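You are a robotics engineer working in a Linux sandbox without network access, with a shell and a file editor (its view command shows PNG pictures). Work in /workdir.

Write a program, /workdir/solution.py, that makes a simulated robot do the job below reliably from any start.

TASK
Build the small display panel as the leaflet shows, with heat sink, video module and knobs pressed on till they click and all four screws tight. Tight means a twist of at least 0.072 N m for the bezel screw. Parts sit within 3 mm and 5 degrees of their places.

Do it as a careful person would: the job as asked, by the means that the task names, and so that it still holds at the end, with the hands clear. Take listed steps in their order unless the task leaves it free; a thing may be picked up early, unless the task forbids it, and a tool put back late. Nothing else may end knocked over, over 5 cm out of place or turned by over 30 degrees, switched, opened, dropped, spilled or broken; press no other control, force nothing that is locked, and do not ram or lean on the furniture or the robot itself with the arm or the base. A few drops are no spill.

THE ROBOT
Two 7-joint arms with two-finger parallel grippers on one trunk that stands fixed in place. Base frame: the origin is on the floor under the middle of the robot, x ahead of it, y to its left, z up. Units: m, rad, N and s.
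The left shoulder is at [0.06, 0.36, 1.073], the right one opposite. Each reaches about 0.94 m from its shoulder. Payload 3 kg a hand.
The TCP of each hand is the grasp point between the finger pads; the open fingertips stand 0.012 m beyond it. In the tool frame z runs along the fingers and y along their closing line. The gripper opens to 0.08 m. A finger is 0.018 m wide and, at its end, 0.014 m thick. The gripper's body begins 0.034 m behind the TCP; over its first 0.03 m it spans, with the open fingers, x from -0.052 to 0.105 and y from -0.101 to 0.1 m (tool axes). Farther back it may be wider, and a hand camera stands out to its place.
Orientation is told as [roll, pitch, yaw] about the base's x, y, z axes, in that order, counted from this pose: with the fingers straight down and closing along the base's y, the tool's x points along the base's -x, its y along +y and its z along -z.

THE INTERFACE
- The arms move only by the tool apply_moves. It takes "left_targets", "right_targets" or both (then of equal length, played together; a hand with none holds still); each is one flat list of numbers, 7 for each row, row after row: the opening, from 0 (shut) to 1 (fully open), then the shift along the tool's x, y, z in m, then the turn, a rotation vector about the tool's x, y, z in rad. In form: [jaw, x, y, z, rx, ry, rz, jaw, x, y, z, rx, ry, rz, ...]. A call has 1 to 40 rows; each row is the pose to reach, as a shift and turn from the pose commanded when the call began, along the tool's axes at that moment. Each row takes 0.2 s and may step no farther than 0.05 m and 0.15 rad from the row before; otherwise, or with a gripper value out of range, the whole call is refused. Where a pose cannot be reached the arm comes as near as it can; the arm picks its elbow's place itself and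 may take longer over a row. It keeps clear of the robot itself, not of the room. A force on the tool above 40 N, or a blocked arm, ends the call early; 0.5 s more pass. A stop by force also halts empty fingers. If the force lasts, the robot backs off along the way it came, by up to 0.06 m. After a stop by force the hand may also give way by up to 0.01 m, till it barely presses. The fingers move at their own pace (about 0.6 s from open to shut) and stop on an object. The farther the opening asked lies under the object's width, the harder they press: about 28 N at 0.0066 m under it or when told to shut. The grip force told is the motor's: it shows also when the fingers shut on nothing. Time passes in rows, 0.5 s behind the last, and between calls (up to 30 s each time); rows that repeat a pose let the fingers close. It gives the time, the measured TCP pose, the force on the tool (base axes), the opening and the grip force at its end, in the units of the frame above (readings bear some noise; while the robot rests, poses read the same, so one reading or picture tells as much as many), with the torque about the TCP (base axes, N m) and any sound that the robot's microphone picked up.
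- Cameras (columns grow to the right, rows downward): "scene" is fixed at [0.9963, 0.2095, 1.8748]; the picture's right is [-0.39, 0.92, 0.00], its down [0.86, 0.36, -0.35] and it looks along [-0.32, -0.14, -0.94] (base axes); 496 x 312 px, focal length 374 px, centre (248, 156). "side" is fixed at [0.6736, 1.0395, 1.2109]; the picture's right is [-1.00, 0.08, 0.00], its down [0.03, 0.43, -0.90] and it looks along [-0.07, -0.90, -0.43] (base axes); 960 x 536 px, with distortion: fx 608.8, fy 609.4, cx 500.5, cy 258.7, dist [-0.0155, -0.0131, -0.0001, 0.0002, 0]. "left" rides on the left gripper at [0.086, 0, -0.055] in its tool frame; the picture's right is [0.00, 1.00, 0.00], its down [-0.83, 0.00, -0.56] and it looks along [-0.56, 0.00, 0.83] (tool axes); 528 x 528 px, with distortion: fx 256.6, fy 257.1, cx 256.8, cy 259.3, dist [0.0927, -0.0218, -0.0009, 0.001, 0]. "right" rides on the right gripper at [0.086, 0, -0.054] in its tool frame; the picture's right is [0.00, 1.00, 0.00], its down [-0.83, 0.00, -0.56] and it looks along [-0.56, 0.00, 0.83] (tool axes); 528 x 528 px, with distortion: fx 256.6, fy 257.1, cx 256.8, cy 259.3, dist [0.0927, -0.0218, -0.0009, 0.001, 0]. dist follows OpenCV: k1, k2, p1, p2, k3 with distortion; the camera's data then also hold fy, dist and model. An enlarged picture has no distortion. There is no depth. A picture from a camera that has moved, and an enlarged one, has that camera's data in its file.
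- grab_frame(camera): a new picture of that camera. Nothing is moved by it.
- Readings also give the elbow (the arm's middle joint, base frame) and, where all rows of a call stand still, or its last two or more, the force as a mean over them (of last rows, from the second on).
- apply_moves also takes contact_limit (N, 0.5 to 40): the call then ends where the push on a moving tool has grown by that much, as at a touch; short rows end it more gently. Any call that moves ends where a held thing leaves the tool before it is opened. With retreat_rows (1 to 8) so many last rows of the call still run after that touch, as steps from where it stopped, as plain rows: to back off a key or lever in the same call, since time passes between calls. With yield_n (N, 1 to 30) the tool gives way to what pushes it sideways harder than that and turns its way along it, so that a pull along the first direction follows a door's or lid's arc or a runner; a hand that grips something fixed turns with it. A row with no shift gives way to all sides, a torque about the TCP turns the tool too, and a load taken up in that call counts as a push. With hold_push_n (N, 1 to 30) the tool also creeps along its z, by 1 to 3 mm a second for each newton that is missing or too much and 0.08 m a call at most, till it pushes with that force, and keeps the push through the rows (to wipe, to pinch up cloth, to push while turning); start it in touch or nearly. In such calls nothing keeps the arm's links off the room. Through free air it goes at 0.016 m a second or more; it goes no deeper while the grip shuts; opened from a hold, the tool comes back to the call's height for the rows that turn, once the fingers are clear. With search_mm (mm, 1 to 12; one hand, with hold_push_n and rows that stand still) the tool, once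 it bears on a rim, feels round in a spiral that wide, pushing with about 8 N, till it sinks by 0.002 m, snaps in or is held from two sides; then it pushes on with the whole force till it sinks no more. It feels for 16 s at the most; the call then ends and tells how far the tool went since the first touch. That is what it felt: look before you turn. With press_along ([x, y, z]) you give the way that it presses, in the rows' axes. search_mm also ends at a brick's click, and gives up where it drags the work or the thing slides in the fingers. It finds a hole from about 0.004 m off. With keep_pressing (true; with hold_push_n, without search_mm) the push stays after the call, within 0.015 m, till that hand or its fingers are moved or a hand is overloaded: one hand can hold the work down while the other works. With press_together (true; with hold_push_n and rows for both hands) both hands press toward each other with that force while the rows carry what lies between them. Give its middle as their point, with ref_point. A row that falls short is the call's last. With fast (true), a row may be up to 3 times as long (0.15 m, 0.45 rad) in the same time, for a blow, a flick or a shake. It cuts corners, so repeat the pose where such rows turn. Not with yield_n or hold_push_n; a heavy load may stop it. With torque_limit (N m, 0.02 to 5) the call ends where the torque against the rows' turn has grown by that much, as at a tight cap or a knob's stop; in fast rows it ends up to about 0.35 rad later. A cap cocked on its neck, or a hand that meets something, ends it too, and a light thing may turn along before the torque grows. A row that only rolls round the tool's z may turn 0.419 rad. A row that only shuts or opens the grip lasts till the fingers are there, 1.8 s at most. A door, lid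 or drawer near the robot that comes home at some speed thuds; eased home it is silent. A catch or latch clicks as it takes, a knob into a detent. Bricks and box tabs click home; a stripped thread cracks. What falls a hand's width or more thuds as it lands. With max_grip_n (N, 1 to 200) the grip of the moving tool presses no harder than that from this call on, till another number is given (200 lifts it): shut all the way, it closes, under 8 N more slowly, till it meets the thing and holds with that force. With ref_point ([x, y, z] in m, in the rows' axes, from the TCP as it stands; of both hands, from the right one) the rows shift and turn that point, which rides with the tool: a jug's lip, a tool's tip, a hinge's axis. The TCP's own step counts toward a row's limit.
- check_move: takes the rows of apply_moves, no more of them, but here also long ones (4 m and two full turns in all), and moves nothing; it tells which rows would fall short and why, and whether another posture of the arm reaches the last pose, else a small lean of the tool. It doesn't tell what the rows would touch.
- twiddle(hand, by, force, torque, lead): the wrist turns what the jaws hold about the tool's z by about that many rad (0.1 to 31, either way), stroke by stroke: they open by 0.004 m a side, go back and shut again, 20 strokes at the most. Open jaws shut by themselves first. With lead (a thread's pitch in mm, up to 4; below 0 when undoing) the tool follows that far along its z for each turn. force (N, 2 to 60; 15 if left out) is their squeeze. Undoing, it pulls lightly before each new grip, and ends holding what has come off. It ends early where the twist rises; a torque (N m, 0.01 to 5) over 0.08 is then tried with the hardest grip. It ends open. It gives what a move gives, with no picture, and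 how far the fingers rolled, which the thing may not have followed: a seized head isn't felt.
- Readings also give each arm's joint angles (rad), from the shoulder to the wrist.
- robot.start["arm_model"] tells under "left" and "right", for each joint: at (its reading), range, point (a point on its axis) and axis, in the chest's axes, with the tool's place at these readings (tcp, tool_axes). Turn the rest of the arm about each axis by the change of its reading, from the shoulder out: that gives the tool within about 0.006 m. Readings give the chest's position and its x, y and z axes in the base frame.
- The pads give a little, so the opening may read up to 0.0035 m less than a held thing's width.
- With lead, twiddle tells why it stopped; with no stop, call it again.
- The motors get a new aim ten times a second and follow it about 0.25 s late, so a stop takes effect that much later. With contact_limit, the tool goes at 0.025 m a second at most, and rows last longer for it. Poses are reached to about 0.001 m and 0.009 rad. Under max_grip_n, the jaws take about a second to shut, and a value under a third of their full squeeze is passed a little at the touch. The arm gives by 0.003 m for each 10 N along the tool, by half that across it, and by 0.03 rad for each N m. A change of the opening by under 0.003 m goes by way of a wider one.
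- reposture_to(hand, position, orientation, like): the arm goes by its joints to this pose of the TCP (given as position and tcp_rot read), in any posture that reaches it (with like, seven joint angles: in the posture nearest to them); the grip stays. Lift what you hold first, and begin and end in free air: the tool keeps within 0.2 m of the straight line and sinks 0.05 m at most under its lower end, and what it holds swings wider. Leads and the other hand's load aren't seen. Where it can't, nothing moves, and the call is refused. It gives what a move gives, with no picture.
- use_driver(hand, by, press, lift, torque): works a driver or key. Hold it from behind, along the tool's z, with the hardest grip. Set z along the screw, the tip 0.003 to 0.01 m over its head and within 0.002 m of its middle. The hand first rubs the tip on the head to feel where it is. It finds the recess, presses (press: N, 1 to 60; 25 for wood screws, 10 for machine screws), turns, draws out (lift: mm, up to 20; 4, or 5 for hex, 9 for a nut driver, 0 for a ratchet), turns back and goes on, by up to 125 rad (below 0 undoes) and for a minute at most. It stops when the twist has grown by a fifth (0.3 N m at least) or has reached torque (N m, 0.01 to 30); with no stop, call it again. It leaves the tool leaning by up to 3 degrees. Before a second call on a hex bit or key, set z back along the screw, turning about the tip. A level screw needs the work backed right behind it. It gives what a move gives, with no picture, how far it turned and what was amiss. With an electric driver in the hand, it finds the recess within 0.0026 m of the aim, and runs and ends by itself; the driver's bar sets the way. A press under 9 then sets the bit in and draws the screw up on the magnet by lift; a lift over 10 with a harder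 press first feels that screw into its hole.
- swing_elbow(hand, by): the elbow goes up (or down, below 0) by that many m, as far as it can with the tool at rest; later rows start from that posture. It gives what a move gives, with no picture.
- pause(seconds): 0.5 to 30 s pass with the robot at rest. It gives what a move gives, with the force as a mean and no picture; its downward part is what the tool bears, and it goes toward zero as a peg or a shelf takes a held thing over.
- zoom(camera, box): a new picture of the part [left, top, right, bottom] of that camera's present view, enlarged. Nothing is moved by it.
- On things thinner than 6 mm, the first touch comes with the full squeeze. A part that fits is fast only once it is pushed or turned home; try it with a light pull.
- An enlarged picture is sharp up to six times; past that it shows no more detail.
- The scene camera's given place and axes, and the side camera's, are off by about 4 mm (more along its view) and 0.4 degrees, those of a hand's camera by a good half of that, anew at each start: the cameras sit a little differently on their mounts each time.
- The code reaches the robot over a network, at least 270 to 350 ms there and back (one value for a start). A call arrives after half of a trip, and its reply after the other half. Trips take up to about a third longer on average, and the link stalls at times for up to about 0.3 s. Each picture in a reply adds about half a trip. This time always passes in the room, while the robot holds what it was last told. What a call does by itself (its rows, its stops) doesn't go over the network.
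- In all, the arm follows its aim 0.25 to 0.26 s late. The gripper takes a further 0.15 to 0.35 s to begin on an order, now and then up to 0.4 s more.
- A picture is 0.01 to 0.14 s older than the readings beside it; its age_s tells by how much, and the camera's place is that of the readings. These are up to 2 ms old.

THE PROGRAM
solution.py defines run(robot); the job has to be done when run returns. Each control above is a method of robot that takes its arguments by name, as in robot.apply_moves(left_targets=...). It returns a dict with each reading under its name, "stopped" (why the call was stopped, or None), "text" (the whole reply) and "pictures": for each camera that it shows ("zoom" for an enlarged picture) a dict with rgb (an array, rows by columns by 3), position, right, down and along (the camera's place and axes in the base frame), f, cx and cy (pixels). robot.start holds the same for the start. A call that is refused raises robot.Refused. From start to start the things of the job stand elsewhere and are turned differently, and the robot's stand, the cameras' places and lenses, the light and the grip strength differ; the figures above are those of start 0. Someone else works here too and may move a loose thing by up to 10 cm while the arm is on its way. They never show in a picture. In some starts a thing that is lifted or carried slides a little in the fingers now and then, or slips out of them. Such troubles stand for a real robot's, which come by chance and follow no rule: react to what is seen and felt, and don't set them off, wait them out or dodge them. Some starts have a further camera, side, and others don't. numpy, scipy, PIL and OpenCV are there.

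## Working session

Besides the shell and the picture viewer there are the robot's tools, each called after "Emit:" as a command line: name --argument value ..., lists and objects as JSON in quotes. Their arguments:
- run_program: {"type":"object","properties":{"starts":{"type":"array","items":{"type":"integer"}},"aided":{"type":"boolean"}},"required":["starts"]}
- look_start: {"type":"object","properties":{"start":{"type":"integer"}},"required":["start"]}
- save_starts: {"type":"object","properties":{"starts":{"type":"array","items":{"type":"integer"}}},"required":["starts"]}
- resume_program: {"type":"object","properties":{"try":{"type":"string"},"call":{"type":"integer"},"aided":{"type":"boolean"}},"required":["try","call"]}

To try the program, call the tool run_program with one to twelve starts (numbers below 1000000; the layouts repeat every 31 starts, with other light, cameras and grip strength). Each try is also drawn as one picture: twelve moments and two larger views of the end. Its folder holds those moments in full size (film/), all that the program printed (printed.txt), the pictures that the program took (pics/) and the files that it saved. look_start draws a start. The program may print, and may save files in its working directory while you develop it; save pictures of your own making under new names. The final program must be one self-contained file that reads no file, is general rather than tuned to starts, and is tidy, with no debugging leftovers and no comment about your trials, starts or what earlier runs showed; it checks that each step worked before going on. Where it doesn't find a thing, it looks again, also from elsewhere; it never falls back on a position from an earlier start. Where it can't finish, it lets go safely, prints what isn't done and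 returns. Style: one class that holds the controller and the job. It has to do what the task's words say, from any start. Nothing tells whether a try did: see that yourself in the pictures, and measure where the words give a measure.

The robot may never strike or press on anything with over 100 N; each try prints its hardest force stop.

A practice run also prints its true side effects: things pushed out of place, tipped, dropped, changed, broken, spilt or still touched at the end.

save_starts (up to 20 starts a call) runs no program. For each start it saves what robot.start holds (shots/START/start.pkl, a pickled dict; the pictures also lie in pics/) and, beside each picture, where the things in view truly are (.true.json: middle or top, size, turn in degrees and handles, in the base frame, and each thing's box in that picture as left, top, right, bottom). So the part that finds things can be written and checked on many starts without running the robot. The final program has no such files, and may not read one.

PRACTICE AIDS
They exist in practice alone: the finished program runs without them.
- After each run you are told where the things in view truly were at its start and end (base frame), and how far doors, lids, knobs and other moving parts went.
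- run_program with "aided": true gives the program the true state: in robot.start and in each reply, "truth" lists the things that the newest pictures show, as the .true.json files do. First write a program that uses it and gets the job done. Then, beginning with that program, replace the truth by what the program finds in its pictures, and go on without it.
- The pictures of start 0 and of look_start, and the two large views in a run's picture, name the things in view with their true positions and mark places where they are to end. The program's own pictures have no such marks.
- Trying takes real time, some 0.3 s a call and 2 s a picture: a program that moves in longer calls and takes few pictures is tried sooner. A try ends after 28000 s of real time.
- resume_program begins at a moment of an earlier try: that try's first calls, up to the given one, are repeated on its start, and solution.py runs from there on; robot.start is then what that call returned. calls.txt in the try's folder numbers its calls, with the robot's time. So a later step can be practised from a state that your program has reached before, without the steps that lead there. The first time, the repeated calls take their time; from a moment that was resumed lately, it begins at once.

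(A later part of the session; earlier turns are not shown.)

Emit:
run_program --starts '[141,143,144,145,146,147,148,149,150,151]'

```text
start 141: the program ran to its end; ended at 1216 s after 650 calls; force stops 0; side effects: none; picture: runs/044_start141/film.png
truly, at the start (base frame, m): main board middle [0.542, 0.455, 0.758], turned -95.0 degrees; round speaker middle [0.682, -0.391, 0.747], turned 107.0 degrees; display module middle [0.622, 0.448, 0.758], turned -95.0 degrees; panel bezel middle [0.781, 0.379, 0.762], turned -86.0 degrees; heat sink middle [0.541, -0.002, 0.746], turned 64.0 degrees; video module middle [0.655, -0.107, 0.747], turned 170.0 degrees; bezel screw middle [0.501, -0.258, 0.748], turned 150.0 degrees; bezel screw middle [0.599, -0.004, 0.748], turned 101.0 degrees; bezel screw middle [0.561, -0.443, 0.748], turned -49.0 degrees; bezel screw middle [0.591, -0.398, 0.748], turned 11.0 degrees; control knob middle [0.563, -0.083, 0.749], turned 92.0 degrees; control knob middle [0.489, -0.388, 0.749], turned -38.0 degrees; electric cross screwdriver middle [0.834, -0.234, 0.899], turned -103.0 degrees; small parts board middle [0.605, -0.24, 0.745], turned -90.0 degrees; way bar (green end pushed in: it drives in; red: o middle [0.829, -0.233, 0.848], slid to 0.005 (shut -0.005, open 0.005); cross screwdriver middle [0.743, -0.238, 0.755], turned -90.0 degrees
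truly, at the end (base frame, m): main board middle [0.695, 0.112, 0.768], turned -91.0 degrees; round speaker middle [0.694, 0.039, 0.765], turned 140.0 degrees; display module middle [0.695, 0.09, 0.789], turned -91.0 degrees; panel bezel middle [0.695, 0.09, 0.797], turned -91.0 degrees; heat sink middle [0.695, 0.13, 0.774], turned 90.0 degrees; video module middle [0.695, 0.089, 0.772], turned 89.0 degrees; bezel screw middle [0.738, 0.199, 0.797], turned 150.0 degrees; bezel screw middle [0.736, -0.019, 0.797], turned 105.0 degrees; bezel screw middle [0.654, 0.199, 0.797], turned -103.0 degrees; bezel screw middle [0.652, -0.019, 0.797], turned -27.0 degrees; control knob middle [0.694, -0.008, 0.811], turned 91.0 degrees; control knob middle [0.695, 0.188, 0.811], turned -27.0 degrees; display rest middle [0.582, 0.452, 0.746], turned -95.0 degrees; bezel rest middle [0.781, 0.379, 0.749], turned -86.0 degrees; electric cross screwdriver middle [0.835, -0.233, 0.899], turned -101.0 degrees; small parts board middle [0.605, -0.24, 0.745], turned -90.0 degrees
truly, parts that move: way bar (green end pushed in: it drives in; red: o slides from -5 (shut) to 5 (open) mm: 5 at the start, 5 to 5 on the way, 5 at the end; electric cross screwdriver shaft turns from 0 (shut) to 360 (open) degrees: 0 at the start, -8864.1 to 0 on the way, -8864.1 at the end
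650 The panel is built.
650 END pictures 154 real 1670 cpu 159

start 143: the program ran to its end; ended at 1190 s after 597 calls; force stops 0; side effects: none; picture: runs/044_start143/film.png
truly, at the start (base frame, m): main board middle [0.562, 0.508, 0.758], turned -84.0 degrees; round speaker middle [0.675, -0.176, 0.758], turned -157.0 degrees; display module middle [0.641, 0.516, 0.758], turned -84.0 degrees; panel bezel middle [0.825, 0.499, 0.762], turned -84.0 degrees; heat sink middle [0.524, 0.152, 0.746], turned 161.0 degrees; video module middle [0.546, -0.002, 0.747], turned -130.0 degrees; bezel screw middle [0.703, -0.37, 0.748], turned 68.0 degrees; bezel screw middle [0.788, -0.317, 0.748], turned -118.0 degrees; bezel screw middle [0.495, -0.171, 0.748], turned 25.0 degrees; control knob middle [0.541, -0.343, 0.749], turned 62.0 degrees; control knob middle [0.516, -0.114, 0.756], turned 178.0 degrees; small parts board middle [0.605, -0.19, 0.745], turned -90.0 degrees; panel housing middle [0.695, 0.14, 0.784], turned -90.0 degrees; electric cross screwdriver middle [0.856, -0.188, 0.899], turned -95.0 degrees; cross screwdriver middle [0.732, -0.19, 0.755], turned -90.0 degrees; way bar (green end pushed in: it drives in; red: o middle [0.851, -0.187, 0.848], slid to 0.005 (shut -0.005, open 0.005)
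truly, at the end (base frame, m): main board middle [0.695, 0.163, 0.768], turned -90.0 degrees; round speaker middle [0.695, 0.09, 0.765], turned -136.0 degrees; display module middle [0.695, 0.141, 0.789], turned -90.0 degrees; panel bezel middle [0.695, 0.141, 0.797], turned -90.0 degrees; heat sink middle [0.695, 0.181, 0.774], turned 180.0 degrees; video module middle [0.695, 0.14, 0.772], turned -90.0 degrees; bezel screw middle [0.653, 0.249, 0.797], turned 4.0 degrees; bezel screw middle [0.737, 0.249, 0.797], turned 14.0 degrees; control knob middle [0.695, 0.042, 0.811], turned 86.0 degrees; control knob middle [0.695, 0.238, 0.811], turned -88.0 degrees; display rest middle [0.601, 0.512, 0.746], turned -84.0 degrees; bezel rest middle [0.825, 0.499, 0.749], turned -84.0 degrees
truly, parts that move: way bar (green end pushed in: it drives in; red: o slides from -5 (shut) to 5 (open) mm: 5 at the start, 5 to 5 on the way, 5 at the end; electric cross screwdriver shaft turns from 0 (shut) to 360 (open) degrees: 0 at the start, -8452 to 0 on the way, -8452 at the end
597 The panel is built.
597 END pictures 146 real 1776 cpu 248

start 144: the program ran to its end; ended at 2326 s after 1271 calls; force stops 0; side effects: none; picture: runs/044_start144/film.png
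truly, at the start (base frame, m): main board middle [0.669, 0.449, 0.758], turned -88.0 degrees; round speaker middle [0.691, -0.185, 0.758], turned 165.0 degrees; display module middle [0.748, 0.453, 0.758], turned -88.0 degrees; panel bezel middle [0.906, 0.409, 0.762], turned -84.0 degrees; heat sink middle [0.849, -0.416, 0.746], turned 41.0 degrees; video module middle [0.609, -0.328, 0.748], turned 21.0 degrees; bezel screw middle [0.693, -0.062, 0.748], turned 108.0 degrees; bezel screw middle [0.654, -0.068, 0.748], turned 42.0 degrees; bezel screw middle [0.701, 0.101, 0.748], turned -15.0 degrees; bezel screw middle [0.626, -0.373, 0.748], turned -97.0 degrees; control knob middle [0.649, 0.055, 0.749], turned -96.0 degrees; control knob middle [0.692, -0.434, 0.749], turned 133.0 degrees; small parts board middle [0.705, -0.24, 0.745], turned -90.0 degrees; electric cross screwdriver middle [0.964, -0.209, 0.899], turned -83.0 degrees; cross screwdriver middle [0.833, -0.204, 0.755], turned -85.0 degrees; way bar (green end pushed in: it drives in; red: o middle [0.96, -0.21, 0.848], slid to 0.005 (shut -0.005, open 0.005)
truly, at the end (base frame, m): main board middle [0.793, 0.1, 0.782], turned -92.0 degrees; round speaker middle [0.79, 0.028, 0.786], turned 137.0 degrees; display module middle [0.794, 0.08, 0.804], turned -92.0 degrees; panel bezel middle [0.914, 0.088, 0.766], turned -90.0 degrees; heat sink middle [0.794, 0.119, 0.785], turned -3.0 degrees; video module middle [0.792, 0.078, 0.788], turned 88.0 degrees; bezel screw middle [0.84, 0.187, 0.799], turned 121.0 degrees; bezel screw middle [0.748, -0.026, 0.825], turned 36.0 degrees; bezel screw middle [0.831, -0.03, 0.82], turned 5.0 degrees; control knob middle [0.798, 0.179, 0.817],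 turned -86.0 degrees; control knob middle [0.791, -0.016, 0.836], turned -137.0 degrees; display rest middle [0.709, 0.451, 0.746], turned -88.0 degrees; small parts board middle [0.705, -0.24, 0.745], turned -90.0 degrees
truly, parts that move: way bar (green end pushed in: it drives in; red: o slides from -5 (shut) to 5 (open) mm: 5 at the start, 5 to 5 on the way, 5 at the end; electric cross screwdriver shaft turns from 0 (shut) to 360 (open) degrees: 0 at the start, -8382.1 to 0 on the way, -8382.1 at the end
313 Setback: the bezel slipped out of the fingers
543 Setback: the bit does not land in the screw
565 Setback: the bit does not land in the screw
903 Setback: the knob is not where it was
1124 Setback: the knob is not where it was
1269 Setback: no loose knob is to be seen
1269 GAVE UP ('knob',)
1271 Not done: fit knob 2
1271 END pictures 370 real 3366 cpu 313

start 145: the program ran to its end; ended at 986 s after 567 calls; force stops 0; side effects: none; picture: runs/044_start145/film.png
truly, at the start (base frame, m): main board middle [0.567, 0.28, 0.758], turned -95.0 degrees; round speaker middle [0.578, -0.294, 0.758], turned -127.0 degrees; display module middle [0.647, 0.273, 0.758], turned -95.0 degrees; panel bezel middle [0.782, 0.237, 0.762], turned -85.0 degrees; heat sink middle [0.517, -0.453, 0.754], turned -17.0 degrees; video module middle [0.571, -0.552, 0.747], turned 8.0 degrees; bezel screw middle [0.498, -0.151, 0.748], turned 145.0 degrees; bezel screw middle [0.614, -0.232, 0.748], turned -81.0 degrees; bezel screw middle [0.588, -0.199, 0.748], turned -116.0 degrees; bezel screw middle [0.774, -0.236, 0.748], turned -80.0 degrees; control knob middle [0.627, -0.582, 0.749], turned -107.0 degrees; control knob middle [0.656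, -0.405, 0.76], turned 70.0 degrees; display rest middle [0.607, 0.277, 0.746], turned -95.0 degrees; bezel rest middle [0.782, 0.237, 0.749], turned -85.0 degrees; panel housing middle [0.695, -0.06, 0.784], turned -90.0 degrees; small parts board middle [0.605, -0.39, 0.745], turned -90.0 degrees
truly, at the end (base frame, m): main board middle [0.696, -0.037, 0.768], turned -90.0 degrees; round speaker middle [0.696, -0.11, 0.765], turned -102.0 degrees; display module middle [0.696, -0.059, 0.789], turned -90.0 degrees; panel bezel middle [0.696, -0.059, 0.797], turned -90.0 degrees; heat sink middle [0.696, -0.019, 0.774], turned 91.0 degrees; video module middle [0.696, -0.06, 0.772], turned 91.0 degrees; bezel screw middle [0.653, 0.05, 0.797], turned 65.0 degrees; bezel screw middle [0.737, 0.05, 0.797], turned -137.0 degrees; control knob middle [0.695, 0.039, 0.811], turned -49.0 degrees; control knob middle [0.696, -0.157, 0.811], turned 83.0 degrees; small parts board middle [0.605, -0.39, 0.745], turned -90.0 degrees; cross screwdriver middle [0.771, -0.422, 0.755], turned -75.0 degrees; electric cross screwdriver middle [0.896, -0.35, 0.899], turned -127.0 degrees; way bar (green end pushed in: it drives in; red: o middle [0.891, -0.348, 0.848], slid to 0.005 (shut -0.005, open 0.005); display rest middle [0.607, 0.277, 0.746], turned -95.0 degrees; electric cross screwdriver shaft middle [0.895, -0.352, 0.795], turned to -7901.0 degrees (shut 0.0, open 360.0)
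truly, parts that move: way bar (green end pushed in: it drives in; red: o slides from -5 (shut) to 5 (open) mm: 5 at the start, 5 to 5 on the way, 5 at the end; electric cross screwdriver shaft turns from 0 (shut) to 360 (open) degrees: 0 at the start, -7901 to 0 on the way, -7901 at the end
567 The panel is built.
567 END pictures 141 real 1359 cpu 90

start 146: the program ran to its end; ended at 1060 s after 589 calls; force stops 0; side effects: none; picture: runs/044_start146/film.png
truly, at the start (base frame, m): main board middle [0.516, 0.334, 0.758], turned -86.0 degrees; round speaker middle [0.627, -0.309, 0.758], turned 117.0 degrees; display module middle [0.596, 0.339, 0.758], turned -86.0 degrees; panel bezel middle [0.736, 0.359, 0.762], turned -93.0 degrees; heat sink middle [0.795, -0.117, 0.746], turned -77.0 degrees; video module middle [0.554, -0.205, 0.75], turned 170.0 degrees; bezel screw middle [0.46, -0.087, 0.748], turned -45.0 degrees; bezel screw middle [0.8, -0.205, 0.748], turned -165.0 degrees; bezel screw middle [0.532, -0.134, 0.748], turned -79.0 degrees; bezel screw middle [0.632, -0.507, 0.748], turned 41.0 degrees; control knob middle [0.506, -0.344, 0.76], turned -36.0 degrees; control knob middle [0.547, -0.516, 0.749], turned -160.0 degrees; electric cross screwdriver middle [0.776, -0.326, 0.899], turned -65.0 degrees; display rest middle [0.556, 0.337, 0.746], turned -86.0 degrees; bezel rest middle [0.736, 0.359, 0.749], turned -93.0 degrees; way bar (green end pushed in: it drives in; red: o middle [0.772, -0.328, 0.848], slid to 0.005 (shut -0.005, open 0.005)
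truly, at the end (base frame, m): main board middle [0.645, 0.013, 0.768], turned -90.0 degrees; round speaker middle [0.645, -0.06, 0.765], turned 148.0 degrees; display module middle [0.645, -0.009, 0.789], turned -90.0 degrees; panel bezel middle [0.645, -0.009, 0.797], turned -90.0 degrees; heat sink middle [0.645, 0.031, 0.774], turned 0.0 degrees; video module middle [0.645, -0.01, 0.772], turned 89.0 degrees; bezel screw middle [0.688, 0.099, 0.797], turned -127.0 degrees; bezel screw middle [0.604, 0.1, 0.797], turned 153.0 degrees; bezel screw middle [0.686, -0.119, 0.797], turned -152.0 degrees; bezel screw middle [0.602, -0.118, 0.797], turned 3.0 degrees; control knob middle [0.644, -0.107, 0.811], turned -15.0 degrees; control knob middle [0.646, 0.089, 0.811], turned -92.0 degrees; electric cross screwdriver middle [0.777, -0.325, 0.899], turned -62.0 degrees; way bar (green end pushed in: it drives in; red: o middle [0.772, -0.328, 0.849], slid to 0.005 (shut -0.005, open 0.005); display rest middle [0.556, 0.337, 0.746], turned -86.0 degrees; small parts board middle [0.561, -0.331, 0.745], turned -90.0 degrees
truly, parts that move: way bar (green end pushed in: it drives in; red: o slides from -5 (shut) to 5 (open) mm: 5 at the start, 5 to 5 on the way, 5 at the end; electric cross screwdriver shaft turns from 0 (shut) to 360 (open) degrees: 0 at the start, -7841.6 to 0 on the way, -7841.6 at the end
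589 The panel is built.
589 END pictures 144 real 1486 cpu 124

start 147: the program ran to its end; ended at 1188 s after 638 calls; force stops 0; side effects: none; picture: runs/044_start147/film.png
truly, at the start (base frame, m): main board middle [0.554, 0.387, 0.758], turned -81.0 degrees; round speaker middle [0.517, -0.152, 0.755], turned -80.0 degrees; display module middle [0.633, 0.399, 0.758], turned -81.0 degrees; panel bezel middle [0.811, 0.429, 0.762], turned -88.0 degrees; heat sink middle [0.541, 0.017, 0.746], turned 159.0 degrees; video module middle [0.653, -0.24, 0.753], turned -90.0 degrees; bezel screw middle [0.514, -0.068, 0.748], turned 60.0 degrees; bezel screw middle [0.601, -0.384, 0.748], turned 15.0 degrees; bezel screw middle [0.507, -0.416, 0.748], turned 28.0 degrees; bezel screw middle [0.495, -0.205, 0.748], turned -73.0 degrees; control knob middle [0.584, -0.063, 0.749], turned 125.0 degrees; control knob middle [0.68, -0.446, 0.749], turned -45.0 degrees; display rest middle [0.593, 0.393, 0.746], turned -81.0 degrees; small parts board middle [0.605, -0.24, 0.745], turned -90.0 degrees; electric cross screwdriver middle [0.874, -0.225, 0.899], turned -57.0 degrees; cross screwdriver middle [0.749, -0.254, 0.755], turned -81.0 degrees
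truly, at the end (base frame, m): main board middle [0.695, 0.112, 0.768], turned -90.0 degrees; round speaker middle [0.695, 0.04, 0.765], turned 5.0 degrees; display module middle [0.695, 0.09, 0.789], turned -90.0 degrees; panel bezel middle [0.695, 0.091, 0.797], turned -90.0 degrees; heat sink middle [0.695, 0.13, 0.774], turned 90.0 degrees; video module middle [0.695, 0.089, 0.772], turned -90.0 degrees; bezel screw middle [0.737, -0.018, 0.797], turned -41.0 degrees; bezel screw middle [0.653, -0.018, 0.797], turned -27.0 degrees; bezel screw middle [0.653, 0.2, 0.797], turned 33.0 degrees; bezel screw middle [0.737, 0.2, 0.797], turned -113.0 degrees; control knob middle [0.695, -0.007, 0.811], turned 126.0 degrees; control knob middle [0.695, 0.189, 0.811], turned -35.0 degrees; display rest middle [0.593, 0.393, 0.746], turned -81.0 degrees; bezel rest middle [0.811, 0.429, 0.749], turned -88.0 degrees; small parts board middle [0.605, -0.24, 0.745], turned -90.0 degrees
truly, parts that move: way bar (green end pushed in: it drives in; red: o slides from -5 (shut) to 5 (open) mm: 5 at the start, 5 to 5 on the way, 5 at the end; electric cross screwdriver shaft turns from 0 (shut) to 360 (open) degrees: 0 at the start, -9239.9 to 0 on the way, -9239.9 at the end
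638 The panel is built.
638 END pictures 153 real 1652 cpu 144

start 148: the program ran to its end; ended at 1627 s after 873 calls; force stops 0; side effects: none; picture: runs/044_start148/film.png
truly, at the start (base frame, m): main board middle [0.557, 0.358, 0.758], turned -99.0 degrees; round speaker middle [0.52, -0.113, 0.747], turned 105.0 degrees; display module middle [0.636, 0.345, 0.758], turned -99.0 degrees; panel bezel middle [0.828, 0.406, 0.762], turned -70.0 degrees; heat sink middle [0.564, 0.015, 0.746], turned 171.0 degrees; video module middle [0.653, -0.29, 0.753], turned -90.0 degrees; bezel screw middle [0.507, -0.385, 0.748], turned -7.0 degrees; bezel screw middle [0.503, -0.336, 0.748], turned -75.0 degrees; bezel screw middle [0.622, -0.125, 0.748], turned -105.0 degrees; bezel screw middle [0.494, -0.262, 0.748], turned 135.0 degrees; control knob middle [0.754, -0.47, 0.749], turned 25.0 degrees; control knob middle [0.613, -0.459, 0.749], turned 69.0 degrees; electric cross screwdriver middle [0.818, -0.278, 0.899], turned -80.0 degrees; way bar (green end pushed in: it drives in; red: o middle [0.813, -0.278, 0.848], slid to 0.005 (shut -0.005, open 0.005); electric cross screwdriver shaft middle [0.818, -0.277, 0.795], turned to 0.0 degrees (shut 0.0, open 360.0); cross screwdriver middle [0.737, -0.292, 0.755], turned -92.0 degrees
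truly, at the end (base frame, m): main board middle [0.695, 0.061, 0.768], turned -91.0 degrees; round speaker middle [0.694, -0.012, 0.765], turned 101.0 degrees; display module middle [0.695, 0.04, 0.789], turned -90.0 degrees; panel bezel middle [0.695, 0.039, 0.797], turned -91.0 degrees; heat sink middle [0.695, 0.079, 0.774], turned 89.0 degrees; video module middle [0.695, 0.038, 0.772], turned -91.0 degrees; bezel screw middle [0.654, 0.149, 0.797], turned 118.0 degrees; bezel screw middle [0.653, -0.069, 0.797], turned -112.0 degrees; bezel screw middle [0.737, -0.069, 0.797], turned -163.0 degrees; bezel screw middle [0.738, 0.149, 0.797], turned 120.0 degrees; control knob middle [0.696, 0.138, 0.811], turned 59.0 degrees; control knob middle [0.695, -0.058, 0.811], turned 103.0 degrees; display rest middle [0.596, 0.352, 0.746], turned -99.0 degrees; electric cross screwdriver middle [0.817, -0.278, 0.899], turned -79.0 degrees; way bar (green end pushed in: it drives in; red: o middle [0.811, -0.279, 0.849], slid to 0.005 (shut -0.005, open 0.005); small parts board middle [0.605, -0.29, 0.745], turned -90.0 degrees
truly, parts that move: way bar (green end pushed in: it drives in; red: o slides from -5 (shut) to 5 (open) mm: 5 at the start, 5 to 5 on the way, 5 at the end; electric cross screwdriver shaft turns from 0 (shut) to 360 (open) degrees: 0 at the start, -8322.7 to 0 on the way, -8322.7 at the end
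372 Setback: the screw slipped out of the fingers
403 Setback: the screw is not to be got at
448 Setback: the screw slipped out of the fingers
873 The panel is built.
873 END pictures 257 real 2461 cpu 518

start 149: the program ran to its end; ended at 1073 s after 593 calls; force stops 0; side effects: none; picture: runs/044_start149/film.png
truly, at the start (base frame, m): main board middle [0.568, 0.287, 0.758], turned -82.0 degrees; round speaker middle [0.577, -0.221, 0.755], turned 44.0 degrees; display module middle [0.647, 0.298, 0.758], turned -82.0 degrees; panel bezel middle [0.816, 0.307, 0.762], turned -89.0 degrees; heat sink middle [0.499, -0.498, 0.746], turned -108.0 degrees; video module middle [0.538, -0.016, 0.747], turned 12.0 degrees; bezel screw middle [0.659, -0.191, 0.748], turned -102.0 degrees; bezel screw middle [0.818, -0.207, 0.748], turned 74.0 degrees; bezel screw middle [0.521, -0.544, 0.748], turned 146.0 degrees; bezel screw middle [0.579, -0.1, 0.748], turned 128.0 degrees; control knob middle [0.637, -0.505, 0.749], turned 41.0 degrees; control knob middle [0.556, -0.357, 0.76], turned -18.0 degrees; small parts board middle [0.605, -0.34, 0.745], turned -90.0 degrees; electric cross screwdriver middle [0.872, -0.336, 0.899], turned -67.0 degrees; display rest middle [0.608, 0.293, 0.746], turned -82.0 degrees; way bar (green end pushed in: it drives in; red: o middle [0.868, -0.338, 0.848], slid to 0.005 (shut -0.005, open 0.005)
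truly, at the end (base frame, m): main board middle [0.695, 0.012, 0.768], turned -90.0 degrees; round speaker middle [0.694, -0.06, 0.765], turned 51.0 degrees; display module middle [0.694, -0.01, 0.789], turned -90.0 degrees; panel bezel middle [0.695, -0.009, 0.797], turned -90.0 degrees; heat sink middle [0.695, 0.03, 0.774], turned -90.0 degrees; video module middle [0.695, -0.011, 0.772], turned 90.0 degrees; bezel screw middle [0.738, 0.099, 0.797], turned 161.0 degrees; bezel screw middle [0.652, -0.119, 0.797], turned -7.0 degrees; bezel screw middle [0.654, 0.099, 0.797], turned 125.0 degrees; bezel screw middle [0.736, -0.119, 0.797], turned 88.0 degrees; control knob middle [0.695, 0.088, 0.811], turned 77.0 degrees; control knob middle [0.694, -0.108, 0.811], turned 11.0 degrees; small parts board middle [0.605, -0.34, 0.745], turned -90.0 degrees; electric cross screwdriver middle [0.873, -0.336, 0.899], turned -67.0 degrees; way bar (green end pushed in: it drives in; red: o middle [0.868, -0.338, 0.849], slid to 0.005 (shut -0.005, open 0.005); display rest middle [0.608, 0.293, 0.746], turned -82.0 degrees
truly, parts that move: way bar (green end pushed in: it drives in; red: o slides from -5 (shut) to 5 (open) mm: 5 at the start, 5 to 5 on the way, 5 at the end; electric cross screwdriver shaft turns from 0 (shut) to 360 (open) degrees: 0 at the start, -8001.5 to 0 on the way, -8001.5 at the end
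593 The panel is built.
593 END pictures 145 real 1554 cpu 92

start 150: the program ran to its end; ended at 1105 s after 582 calls; force stops 0; side effects: none; picture: runs/044_start150/film.png
truly, at the start (base frame, m): main board middle [0.555, 0.411, 0.758], turned -103.0 degrees; round speaker middle [0.495, -0.239, 0.747], turned -9.0 degrees; display module middle [0.633, 0.393, 0.758], turned -103.0 degrees; panel bezel middle [0.812, 0.375, 0.762], turned -94.0 degrees; heat sink middle [0.572, -0.07, 0.746], turned 125.0 degrees; video module middle [0.493, -0.115, 0.747], turned -164.0 degrees; bezel screw middle [0.559, 0.111, 0.748], turned 176.0 degrees; bezel screw middle [0.586, 0.1, 0.748], turned -75.0 degrees; bezel screw middle [0.499, -0.028, 0.748], turned -61.0 degrees; bezel screw middle [0.503, -0.198, 0.748], turned 30.0 degrees; control knob middle [0.585, -0.359, 0.756], turned -140.0 degrees; control knob middle [0.68, -0.319, 0.76], turned -135.0 degrees; electric cross screwdriver middle [0.897, -0.212, 0.899], turned -106.0 degrees; way bar (green end pushed in: it drives in; red: o middle [0.893, -0.21, 0.848], slid to 0.005 (shut -0.005, open 0.005); cross screwdriver middle [0.78, -0.221, 0.755], turned -76.0 degrees; small parts board middle [0.605, -0.24, 0.745], turned -90.0 degrees
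truly, at the end (base frame, m): main board middle [0.695, 0.112, 0.768], turned -90.0 degrees; round speaker middle [0.694, 0.039, 0.765], turned 37.0 degrees; display module middle [0.695, 0.09, 0.789], turned -90.0 degrees; panel bezel middle [0.695, 0.091, 0.797], turned -90.0 degrees; heat sink middle [0.695, 0.13, 0.774], turned 180.0 degrees; video module middle [0.695, 0.089, 0.772], turned -91.0 degrees; bezel screw middle [0.738, 0.199, 0.797], turned 83.0 degrees; bezel screw middle [0.736, -0.019, 0.797], turned 135.0 degrees; bezel screw middle [0.652, -0.018, 0.797], turned -155.0 degrees; bezel screw middle [0.654, 0.2, 0.797], turned 59.0 degrees; control knob middle [0.696, 0.188, 0.811], turned -30.0 degrees; control knob middle [0.694, -0.008, 0.811], turned -105.0 degrees; display rest middle [0.594, 0.402, 0.746], turned -103.0 degrees; bezel rest middle [0.812, 0.375, 0.749], turned -94.0 degrees; small parts board middle [0.605, -0.24, 0.745], turned -90.0 degrees
truly, parts that move: way bar (green end pushed in: it drives in; red: o slides from -5 (shut) to 5 (open) mm: 5 at the start, 5 to 5 on the way, 5 at the end; electric cross screwdriver shaft turns from 0 (shut) to 360 (open) degrees: 0 at the start, -8107.5 to 0 on the way, -8107.5 at the end
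544 Setback: the knob has moved
582 The panel is built.
582 END pictures 147 real 1565 cpu 116

start 151: the program ran to its end; ended at 1261 s after 653 calls; force stops 0; side effects: none; picture: runs/044_start151/film.png
truly, at the start (base frame, m): main board middle [0.595, 0.305, 0.758], turned -84.0 degrees; round speaker middle [0.66, -0.482, 0.747], turned -135.0 degrees; display module middle [0.675, 0.313, 0.758], turned -84.0 degrees; panel bezel middle [0.839, 0.367, 0.762], turned -82.0 degrees; heat sink middle [0.632, -0.306, 0.757], turned -5.0 degrees; video module middle [0.605, 0.066, 0.747], turned 77.0 degrees; bezel screw middle [0.651, -0.182, 0.748], turned 167.0 degrees; bezel screw middle [0.576, -0.041, 0.748], turned 88.0 degrees; bezel screw middle [0.671, -0.532, 0.748], turned -135.0 degrees; bezel screw middle [0.871, -0.497, 0.748], turned -74.0 degrees; control knob middle [0.576, -0.145, 0.749], turned -1.0 degrees; control knob middle [0.593, -0.089, 0.749], turned -1.0 degrees; display rest middle [0.635, 0.309, 0.746], turned -84.0 degrees; small parts board middle [0.655, -0.34, 0.745], turned -90.0 degrees; panel housing middle [0.745, -0.01, 0.784], turned -90.0 degrees; bezel rest middle [0.839, 0.367, 0.749], turned -82.0 degrees
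truly, at the end (base frame, m): main board middle [0.745, 0.012, 0.768], turned -90.0 degrees; round speaker middle [0.745, -0.061, 0.765], turned -122.0 degrees; display module middle [0.746, -0.01, 0.789], turned -90.0 degrees; panel bezel middle [0.745, -0.01, 0.797], turned -90.0 degrees; heat sink middle [0.745, 0.03, 0.774], turned 0.0 degrees; video module middle [0.745, -0.011, 0.772], turned 90.0 degrees; bezel screw middle [0.787, -0.12, 0.797], turned 91.0 degrees; bezel screw middle [0.788, 0.098, 0.797], turned 8.0 degrees; bezel screw middle [0.703, -0.119, 0.797], turned -36.0 degrees; bezel screw middle [0.704, 0.099, 0.797], turned -64.0 degrees; control knob middle [0.745, 0.088, 0.811], turned 34.0 degrees; control knob middle [0.745, -0.108, 0.811], turned 18.0 degrees; small parts board middle [0.655, -0.34, 0.745], turned -90.0 degrees; display rest middle [0.635, 0.309, 0.746], turned -84.0 degrees; electric cross screwdriver middle [0.893, -0.326, 0.899], turned -87.0 degrees; way bar (green end pushed in: it drives in; red: o middle [0.889, -0.325, 0.848], slid to 0.005 (shut -0.005, open 0.005)
truly, parts that move: way bar (green end pushed in: it drives in; red: o slides from -5 (shut) to 5 (open) mm: 5 at the start, 5 to 5 on the way, 5 at the end; electric cross screwdriver shaft turns from 0 (shut) to 360 (open) degrees: 0 at the start, -7842.2 to 0 on the way, -7842.2 at the end
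653 The panel is built.
653 END pictures 160 real 1884 cpu 182
```

View /workdir/runs/044_start144/film.png

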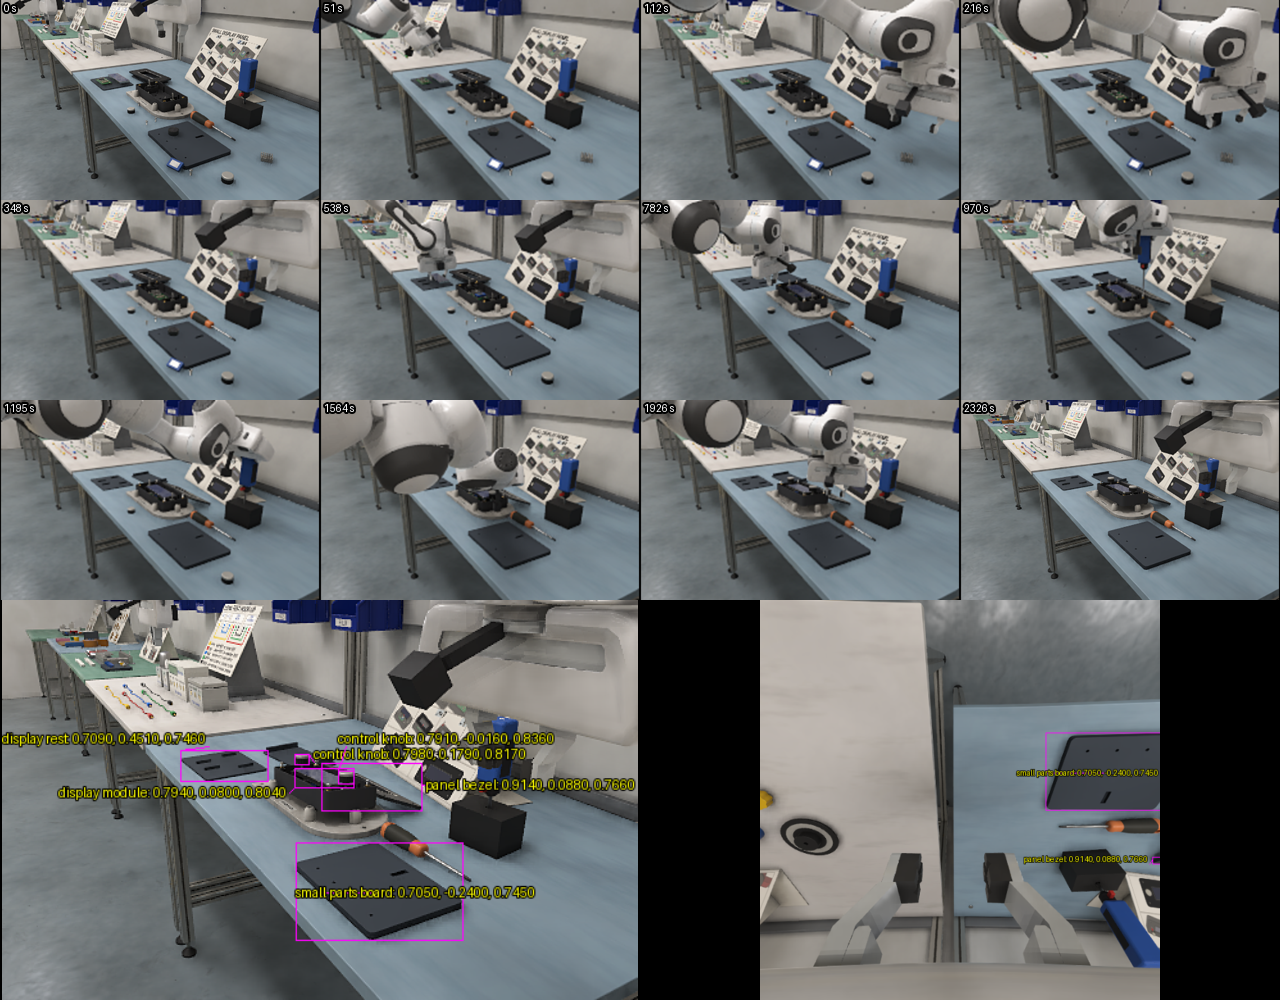

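```bash
cd /workdir; dev/lg 044_start144 296 360 130 | grep -v -E 'plan None'; echo ...; dev/lg 044_start144 520 760 135 | grep -v -E 'plan None|look knob \w+ NO'
```

```text
 297  571 look bezel left ok q0.90 e10.1 rel (-320.0 108.1 5.0 y6.3 t0.1)  
 297  571 plan bezel left w33 cost 4.2 grip 2 pick [  0.2  -2.  -42.4] 
 301  596    .mv left 4 z 771.6 F [0.7 0.7 0. ] w 40.4   
 302  602 close_on w 33.5 hover q0.99 e8.0 off [0.86 -1.06 0.58|0.2 0.1 0.1] 
 306  609 has_slid bezel True q0.97 e6.8 [-0.52 -2.04 -0.29|-0.1 -0.1 0.1]  at [ -0.  -2. -24.] 
 309  612 has_slid bezel False q0.97 e6.8 [0.23 0.19 0.28|0.1 0.0 0.0]  at [ -0.  -2. -25.] 
 311  614    .mv left 3 z 826.2 F [-0.8  0.  -0.8] w 33.5  r6 touch 
 312  616    .mv left 8 3 z 817.6 F [ 0.2 -0.4  1.2] w 33.5  r8 sank 
 313  619    .mv left z 842.3 F [ 0.  -1.1  0.1] w 0.1  r4 the held thing left the tool 
 313  621 !! install the bezel slipped out of the fingers
 320  630 look bezel left ok q0.75 e7.4 rel (-1.5 -0.5 33.2 y0.4 t2.1)  cpu 13
 320  630 hunt bezel -> bezel (793.9 91.4 787.2 y-90.1 t2.1) cpu 14
 324  647 look bezel left ok q0.72 e6.3 rel (-1.2 -0.6 32.4 y0.1 t1.3)  cpu 13
 324  647 install ('bezel', '=========', 'saved 324') cpu 27
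 330  668 look screw left ok q0.63 e3.5 rel (153.4 -100.7 -14.2 y109.1 t1.6)  
 330  668 plan screw left w9 cost 0.8 grip 0 pick [ 1.1 -1.1  7.4] 
 334  675    .mv left 4 z 760.7 F [-0.3  0.3  0.2] w 15.9   
 335  681 close_on w 8.0 hover q0.61 e2.3 off [-0.08 -0.80 -0.52|-0.1 0.0 -0.1] 
 339  687 has_slid screw True q0.94 e5.7 [-1.19 -1.23 -0.12|1.2 -1.6 -16.8]  at [-0. -0. -4.] 
 342  691 has_slid screw False q0.92 e5.5 [-0.36 -0.29 0.35|1.2 -1.7 -1.2]  at [ 0. -0. 11.] 
 343  691 gauge bezel left q0.55 e1.8 (794.4 89.9 754.1 y-90.5 t0.0) 
 345  694    .mv left 3 z 814.2 F [-2.6  0.7  0.2] w 8.6  r9 touch 
 347  700 install ('screw', '', 'saved 347') 
 353  707 look screw left ok q0.68 e4.2 rel (-109.5 41.8 37.2 y86.0 t1.3)  
 354  707 gauge bezel left q0.59 e2.5 (794.4 89.9 754.1 y-90.5 t0.0) 
 354  707 install ('screw', '=========', 'saved 354') 
...
 524 1036 has_slid driver True q0.94 e4.2 [1.71 0.52 -1.95|0.9 0.5 0.7]  at [ 31. -43. -45.] 
 527 1039 has_slid driver False q0.91 e4.0 [0.08 0.45 0.28|0.1 -0.0 0.1]  at [ 32. -43. -44.] 
 533 1050 sight q0.92 e6.5 [-1.32 -0.38 0.14|-0.2 -0.4 9.3] lean 3 screw (-112.4 45.0 38.4 y-1.7 t0.8)  
 534 1050    .mv right z 1021.5 F [ 0.1 -0.7 -2.9] w 42.0   OUT
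 535 1053    .mv right 2.5 z 1011.3 F [ 0.1 -0.3 -2. ] w 42.0  r13 touch 
 536 1056    .mv right z 1011.3 F [ 0.6  0.4 -3.9] w 42.0   OUT
 537 1057    .mv right 2.5 z 1011.3 F [-0.5  0.3 -0.3] w 42.0  r4 touch OUT
 538 1059    .mv right z 1011.2 F [-0.8  0.2 -0.7] w 42.0   OUT
 539 1060    .mv right 2.5 z 1008.9 F [-0.3 -0.4 -3.5] w 42.0  r3 touch 
 540 1061    .mv right z 1009.6 F [-2.   0.1 -3.2] w 42.0   OUT
 541 1062    .mv right 2.5 z 1011.1 F [-0.3  0.3 -2.6] w 42.0  r3 touch 
 542 1064    .mv right z 1010.4 F [ 1.1 -0.2 -3.2] w 42.0   OUT
 543 1065    .mv right 2.5 z 1010.4 F [-0.6  0.3 -4.3] w 42.0  r5 touch OUT
 543 1067 !! tighten the bit does not land in the screw
 549 1075 has_slid driver False q0.91 e4.0 [0.79 -0.43 -1.06|1.0 0.4 0.7]  at [ 33. -44. -44.] 
 555 1086 sight q0.92 e6.5 [-2.90 -2.18 -0.91|-0.1 0.3 -4.8] lean 4 screw (-112.2 46.0 38.2 y3.5 t0.8)  
 556 1086    .mv right z 1022.2 F [ 0.3 -0.2 -3.7] w 42.0   OUT
 557 1090    .mv right 2.5 z 1013.8 F [-0.3  0.7 -2.4] w 42.0  r11 touch 
 558 1093    .mv right z 1014.1 F [ 0.   0.8 -3.5] w 42.0   OUT
 559 1094    .mv right 2.5 z 1014.1 F [ 0.2  0.7 -2.2] w 42.0  r3 touch 
 560 1095    .mv right z 1014.1 F [ 0.7  0.3 -3.8] w 42.0   OUT
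 561 1096    .mv right 2.5 z 1014.1 F [ 0.8 -0.9 -1.6] w 42.0  r2 touch 
 562 1097    .mv right z 1014.1 F [ 0.2  0.  -1.8] w 42.0   OUT
 563 1099    .mv right 2.5 z 1014.1 F [ 1.1  0.2 -1.5] w 42.0  r2 touch 
 564 1100    .mv right z 1014.1 F [ 0.6 -0.1 -1.4] w 42.0   OUT
 565 1101    .mv right 2.5 z 1013.7 F [ 0.6  0.2 -1.9] w 42.0   OUT
 565 1103 !! tighten the bit does not land in the screw
 571 1111 has_slid driver False q0.92 e4.1 [1.26 0.27 -1.16|-0.5 0.5 -0.4]  at [ 33. -45. -44.] 
 577 1122 sight q0.92 e6.6 [-3.24 -1.82 -0.83|-0.0 0.5 -8.3] lean 5 screw (-112.7 45.8 38.5 y-2.4 t1.0)  
 579 1125    .mv right 2.5 z 1010.8 F [-0.1  0.7 -1.7] w 42.0  r9 touch 
 579 1128 set_bit [0.3 0.1 4.1] 
 580 1128    .mv right 12 0.15 z 1009.0 F [-0.5 -0.4  9.2] w 42.0   OUT
 581 1131    .mv right z 1007.7 F [-2.  -0.6  5.9] w 42.0   
 583 1134 tighten (False, 'q0.86 e5.0', '(-112.4 45.7 35.0 y88.9 t0.2)', '', '=========', 'saved 583') 
 589 1144 has_slid driver False q0.93 e4.1 [1.05 0.33 -1.59|0.2 0.6 0.1]  at [ 33. -45. -44.] 
 595 1155 sight q0.93 e6.5 [-2.65 -2.39 -0.21|0.1 0.6 -7.0] lean 5 screw (-111.8 45.8 34.6 y92.5 t1.1)  
 597 1158    .mv right 2.5 z 1008.5 F [ 0.4 -0.1 -1.8] w 42.0  r8 touch 
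 597 1161 set_bit [-0.5 -0.1  1.8] 
 598 1161    .mv right 12 0.15 z 1006.9 F [ 0.2  0.9 -2.7] w 42.4  r12 torque 
 601 1168 tighten (True, 'q0.86 e5.0', '(-112.0 46.0 34.1 y88.9 t0.3)', '', '=========', 'saved 601') 
 607 1181 has_slid driver True q0.94 e4.2 [3.07 0.75 -2.97|-1.8 1.1 -1.3]  at [  7. -50. -46.] 
 610 1184 has_slid driver False q0.93 e4.2 [0.14 0.09 -0.73|-0.1 0.2 -0.2]  at [  6. -51. -47.] 
 612 1186    .mv right 3 z 971.5 F [-0.6  0.  -3.3] w 42.1   
 613 1195    .mv right 3 z 951.6 F [-0.6  0.8 -2.8] w 42.1  r19 touch 
 615 1203 stow_driver (False, 'saved 615') 
 621 1212 look driver right ok q0.86 e6.6 rel (297.2 172.1 -8.7 y97.5 t0.9)  
 621 1212 stow_driver (True, 'saved 621') 
 630 1229 look knob left ok q0.69 e3.6 rel (30.8 -142.2 -12.9 y93.1 t6.0)  
 630 1229 plan knob left w30 cost 0.2 grip 0 pick [ 4.2 -4.3  0.9] 
 634 1235    .mv left 4 z 762.7 F [ 0.1  0.3 -0.1] w 37.2   
 635 1241 close_on w 28.5 hover q0.69 e2.5 off [0.18 -0.10 0.55|0.0 -0.0 0.1] 
 639 1247 has_slid knob False q0.75 e2.9 [-1.30 -1.25 0.88|4.0 -2.7 -10.3]  at [ 0. -0. -2.] 
 640 1247 gauge bezel left q0.68 e3.0 (792.2 88.8 754.1 y-90.5 t0.0) 
 642 1249    .mv left 3 z 837.7 F [-0.8  0.3 -0.7] w 28.5  r3 touch 
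 643 1251    .mv left 10 z 837.2 F [-0.2 -0.4  9.5] w 28.5   
 644 1253    .mv left 10 3 z 825.2 F [-1.1 -0.7  1.6] w 28.5  r8 sank 
 645 1262    .mv left 10 z 824.8 F [-3.7 -0.6 11.7] w 28.5   
 647 1269 install ('knob', '', 'saved 647') 
 653 1276 look knob left ok q0.67 e3.3 rel (-100.4 1.9 47.1 y28.0 t0.6)  
 654 1276 gauge bezel left q0.41 e0.1 (792.2 88.8 754.1 y-90.5 t0.0) 
 654 1276 plan knob left w30 cost 4.1 grip 0 pick [ 0.  -0.  -2.3] 
 658 1285    .mv left 3 z 832.9 F [ 1.  -0.1  0.2] w 0.1 snap r7 touch 
 659 1287    .mv left 20 z 832.7 F [-9.   1.3 18.6] w 0.1   
 660 1292 press_home True 
 660 1292 install ('knob', '=========', 'saved 660') 
 668 1303 look knob right ok q0.89 e5.0 rel (522.8 -96.1 -13.9 y90.2 t0.7)  
 668 1303 plan knob right w30 cost 1.2 grip 5 pick [ 3.  -4.7 -8.7] 
 672 1308    .mv right 4 z 761.2 F [ 0.4 -0.9 -0.2] w 36.9   
 673 1313 close_on w 28.1 hover q0.90 e4.4 off [-0.79 0.00 -0.52|-0.0 0.1 -0.1] 
 678 1322 has_slid knob True q0.85 e3.4 [-1.04 1.04 0.09|0.4 -0.7 -1.6]  at [  3.  -4. -26.] 
 681 1325 has_slid knob False q0.84 e3.4 [0.42 -0.65 0.29|1.3 -0.4 13.6]  at [  3.  -4. -26.] 
 682 1325 gauge bezel right q0.66 e3.0 (791.5 85.6 754.1 y-90.1 t0.0) 
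 684 1327    .mv right 3 z 835.2 F [ 0.6 -0.2 -0.2] w 28.1  r3 touch 
 685 1329    .mv right 10 z 835.0 F [-1.5 -1.2  8.7] w 28.1   
 686 1332    .mv right 10 3 z 823.5 F [-1.6 -0.1  0.1] w 28.1 snap r8 sank 
 688 1340 install ('knob', '', 'saved 688') 
 694 1348 look knob right ok q0.63 e2.9 rel (93.0 4.1 46.7 y139.3 t0.8)  
 695 1348 gauge bezel right q0.33 e-1.0 (791.5 85.6 754.1 y-90.1 t0.0) 
 695 1348 plan knob right w30 cost 2.5 grip 5 pick [  3.   -4.9 -36.4] 
 699 1357    .mv right 4 z 822.6 F [-0.3 -0.8  0.1] w 37.6   
 700 1363 close_on w 28.9 hover q0.87 e4.2 off [-0.01 -0.02 -0.02|0.1 0.3 -0.1] 
 701 1363    .mv right z 837.3 F [ 2.4  3.1 -6.7] w 28.9   
 704 1367 has_slid knob True q0.89 e3.6 [0.76 0.10 0.07|4.8 4.4 7.8]  at [  4.  -4. -25.] 
 707 1371 has_slid knob True q0.91 e3.6 [1.14 -0.09 -0.12|1.8 7.5 3.4]  at [  9.  -6. -32.] 
 710 1374 has_slid knob True q0.84 e3.1 [0.31 -0.06 1.29|2.2 5.0 1.5]  at [ 18.  -6. -14.] 
 711 1374 gauge bezel right q0.41 e0.2 (791.5 85.6 754.1 y-90.1 t0.0) 
 712 1374    .mv right z 848.0 F [-0.1  2.1  9.8] w 28.4   
 713 1377    .mv right 3 z 848.2 F [ 0.   0.2 -2.5] w 28.4  r3 touch 
 714 1379    .mv right 10 z 848.0 F [-0.5 -1.2  6.2] w 28.4   
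 715 1382    .mv right 10 3 z 848.1 F [-2.3 -0.8  5.4] w 28.4   
 716 1399    .mv right 10 z 848.0 F [-0.9 -1.2  5.7] w 28.4   
 720 1405 has_slid knob True q0.88 e3.5 [1.23 -0.38 -0.29|-0.3 5.6 -0.5]  at [ 23.  -6. -12.] 
 723 1408 has_slid knob True q0.87 e3.6 [1.55 0.00 -1.69|2.4 2.5 4.4]  at [ 27. -10. -13.] 
 726 1411 has_slid knob False q0.83 e3.4 [0.68 -0.05 -0.18|2.1 2.7 4.3]  at [ 27. -10. -13.] 
 727 1411 gauge bezel right q0.42 e0.2 (791.5 85.6 754.1 y-90.1 t0.0) 
 728 1411    .mv right z 848.3 F [-4.9 -2.  18.7] w 28.2   
 729 1414    .mv right 3 z 848.4 F [-0.2 -1.1  1.3] w 28.2  r3 touch 
 730 1415    .mv right 10 z 848.4 F [-1.3 -1.1  6.6] w 28.2   
 731 1418    .mv right 10 5 z 825.9 F [-0.3 -0.5 -0.9] w 28.2  r8 sank 
 732 1425    .mv right 10 z 825.4 F [-5.1 -2.1  4.4] w 28.1   
 734 1432 install ('knob', '', 'saved 734') cpu 5
 738 1436 look knob right ok q0.71 e3.7 rel (93.1 4.3 47.6 y75.3 t1.2)  
 739 1436 gauge bezel right q0.67 e3.6 (792.6 84.3 754.1 y-90.0 t0.0) 
 739 1436 plan knob right w30 cost 2.5 grip 5 pick [  3.2  -4.6 -25.4] 
 743 1443    .mv right 4 z 821.7 F [ 0.7  0.  -0.3] w 37.1   
 744 1449 close_on w 29.0 hover q0.88 e4.2 off [-0.28 0.08 -1.05|-0.0 -0.2 -0.3] 
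 745 1449    .mv right z 837.0 F [ 1.3  4.4 -5.3] w 29.0   
 748 1453 has_slid knob True q0.88 e3.6 [1.36 0.57 0.35|1.6 5.8 3.3]  at [  4.  -3. -25.] 
 751 1456 has_slid knob True q0.84 e3.2 [0.93 0.09 0.04|-0.7 6.4 -4.2]  at [  9.  -6. -22.] 
 754 1460 has_slid knob True q0.89 e3.4 [1.12 -0.37 -0.43|0.5 6.3 -1.5]  at [ 15.  -7. -11.] 
 755 1460 gauge bezel right q0.48 e1.0 (792.6 84.3 754.1 y-90.0 t0.0) 
 756 1460    .mv right z 846.9 F [ 0.1 -0.1 11.9] w 28.5   
 757 1463    .mv right 3 z 847.1 F [ 0.  -0.8 -1.9] w 28.5  r2 touch 
 758 1464    .mv right 10 z 847.0 F [-2.5  0.6  6.2] w 28.5   
 759 1467    .mv right 10 3 z 846.8 F [1.4 2.3 5. ] w 28.5   
 760 1484    .mv right 10 z 846.8 F [0.7 2.4 6.1] w 28.5   
```

```bash
cd /workdir; dev/lg 044_start148 362 450 130 | grep -v -E 'plan None|gauge|NO q' | head -50; echo; echo "z of seated looks:"; for k in board display bezel speaker sink video knob screw; do grep -h -B6 "install ('$k', '====" runs/04[0134]*/log.txt | grep "look $k" | sed -E 's/.* q([0-9.]+) .*rel \(\S+ \S+ (\S+) .*/\2 \1/' | sort -n | awk -v k=$k '{z[NR]=$1; q[NR]=$2} END{print k, NR, z[1]"/"q[1], z[2]"/"q[2], z[3], z[4], z[int(NR/2)], z[NR-1], z[NR]}'; done; grep -c OUT runs/04[0134]*/log.txt | grep -v ':0'
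```

```text
 364  610 look screw right ok q0.77 e5.0 rel (426.0 -186.1 -13.8 y79.0 t1.3)  
 364  610 plan screw right w9 cost 3.8 grip 0 pick [ -0.2   1.3 -23.3] 
 368  617    .mv right 4 z 761.6 F [-1.1 -0.4 -0.9] w 15.8   
 369  622 close_on w 7.8 hover q0.87 e5.2 off [-0.03 -0.21 -0.03|0.1 -0.1 -0.1] 
 372  623    .mv right z 787.4 F [-0.4  0.8 -0.7] w 0.0  r13 the held thing left the tool 
 372  627 !! install the screw slipped out of the fingers
 383  636 look screw right ok q0.90 e3.7 rel (307.0 -179.1 4.4 y-88.1 t179.4)  
 383  636 hunt screw -> screw (514.4 -265.2 758.4 y-178.5 t179.4) 
 387  641 look screw right ok q0.90 e5.1 rel (305.7 -178.3 2.0 y-97.7 t178.3)  
 391  677    .mv right 3 z 768.1 F [ 0.2 -0.4  1. ] w 47.9  r10 touch 
 392  680    .mv right 3 z 757.3 F [-0.7 -0.4 -1.1] w 47.9   
 393  686 drag (315.4 -217.1 2.0 y-97.7 t178.3) cpu 35
 393  686 set_aside (315.4 -217.1 2.0 y-97.7 t178.3) cpu 59
 393  686 install ('screw', '', 'saved 393') cpu 86
 399  692 look screw right ok q0.75 e2.5 rel (308.6 -197.3 0.9 y-86.2 t174.1)  
 403  727    .mv right 3 z 761.9 F [-0.7  0.9  0.5] w 16.3   
 403  730 !! drag the screw is not to be got at
 403  730 !! set_aside the screw is not to be got at
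 403  730 !! install the screw is not to be got at
 412  739 look screw right ok q0.81 e4.2 rel (311.3 -201.3 -7.7 y-86.9 t96.4)  
 412  739 hunt screw -> screw (492.2 -269.4 746.3 y-177.3 t96.4) 
 416  745 look screw right ok q0.83 e4.0 rel (311.7 -201.2 -7.8 y-96.6 t96.1)  
 416  745 plan screw right w9 cost 37.9 grip 96 pick [  0.    0.  -42.9] 
 420  778    .mv right 4 z 754.1 F [ 0.3 -0.1  0. ] w 16.3   
 421  783 close_on w 7.6 hover q0.79 e2.7 off [0.35 1.30 -0.80|-0.2 0.0 -0.2] 
 427  797 has_slid screw True q0.88 e3.1 [-0.61 1.13 -1.46|1.3 8.2 4.5]  at [  3.  18. 106.] 
 430  801 has_slid screw False q0.87 e3.0 [0.29 0.22 -0.81|-0.2 0.9 -0.3]  at [  1.  14. 112.] 
 432  803    .mv right 3 z 756.6 F [0.  1.3 1. ] w 7.9  r2 touch 
 434  807 set_aside (149.8 -151.4 -7.4 y70.5 t90.2) cpu 22
 434  807 install ('screw', '', 'saved 434') cpu 44
 438  811 look screw right ok q0.79 e3.9 rel (149.3 -152.2 -11.7 y76.0 t76.1)  
 438  811 plan screw right w9 cost 15.7 grip 77 pick [ -0.    0.5 -72.2] 
 443  845    .mv right 4 z 755.8 F [ 0.2  0.3 -0.3] w 16.0   
 444  850 close_on w 7.6 hover q0.65 e1.9 off [0.43 0.83 0.81|0.0 0.1 -0.1] 
 448  856    .mv right z 798.7 F [-0.9  0.  -0.2] w 0.0  r15 the held thing left the tool 
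 448  860 !! install the screw slipped out of the fingers

z of seated looks:
board 45 7.3/0.92 7.6/0.94 7.9 8.1 8.7 9.4 9.5
display 45 28.0/0.98 28.2/0.85 28.2 28.3 29.1 30.3 30.6
bezel 46 32.4/0.72 33.2/0.75 39.1 39.6 40.2 40.8 41.2
speaker 45 1.4/0.90 2.0/0.79 2.2 2.4 3.5 4.5 5.0
sink 42 11.1/0.91 11.2/0.89 11.3 11.3 12.4 13.9 14.3
video 45 9.6/0.99 9.7/0.96 9.8 9.9 10.9 12.9 13.2
knob 76 45.5/0.75 46.1/0.75 46.1 46.2 47.9 49.3 49.4
screw 177 36.4/0.72 36.6/0.74 36.6 36.6 38.3 40.7 40.8
runs/044_start144/log.txt:14
```

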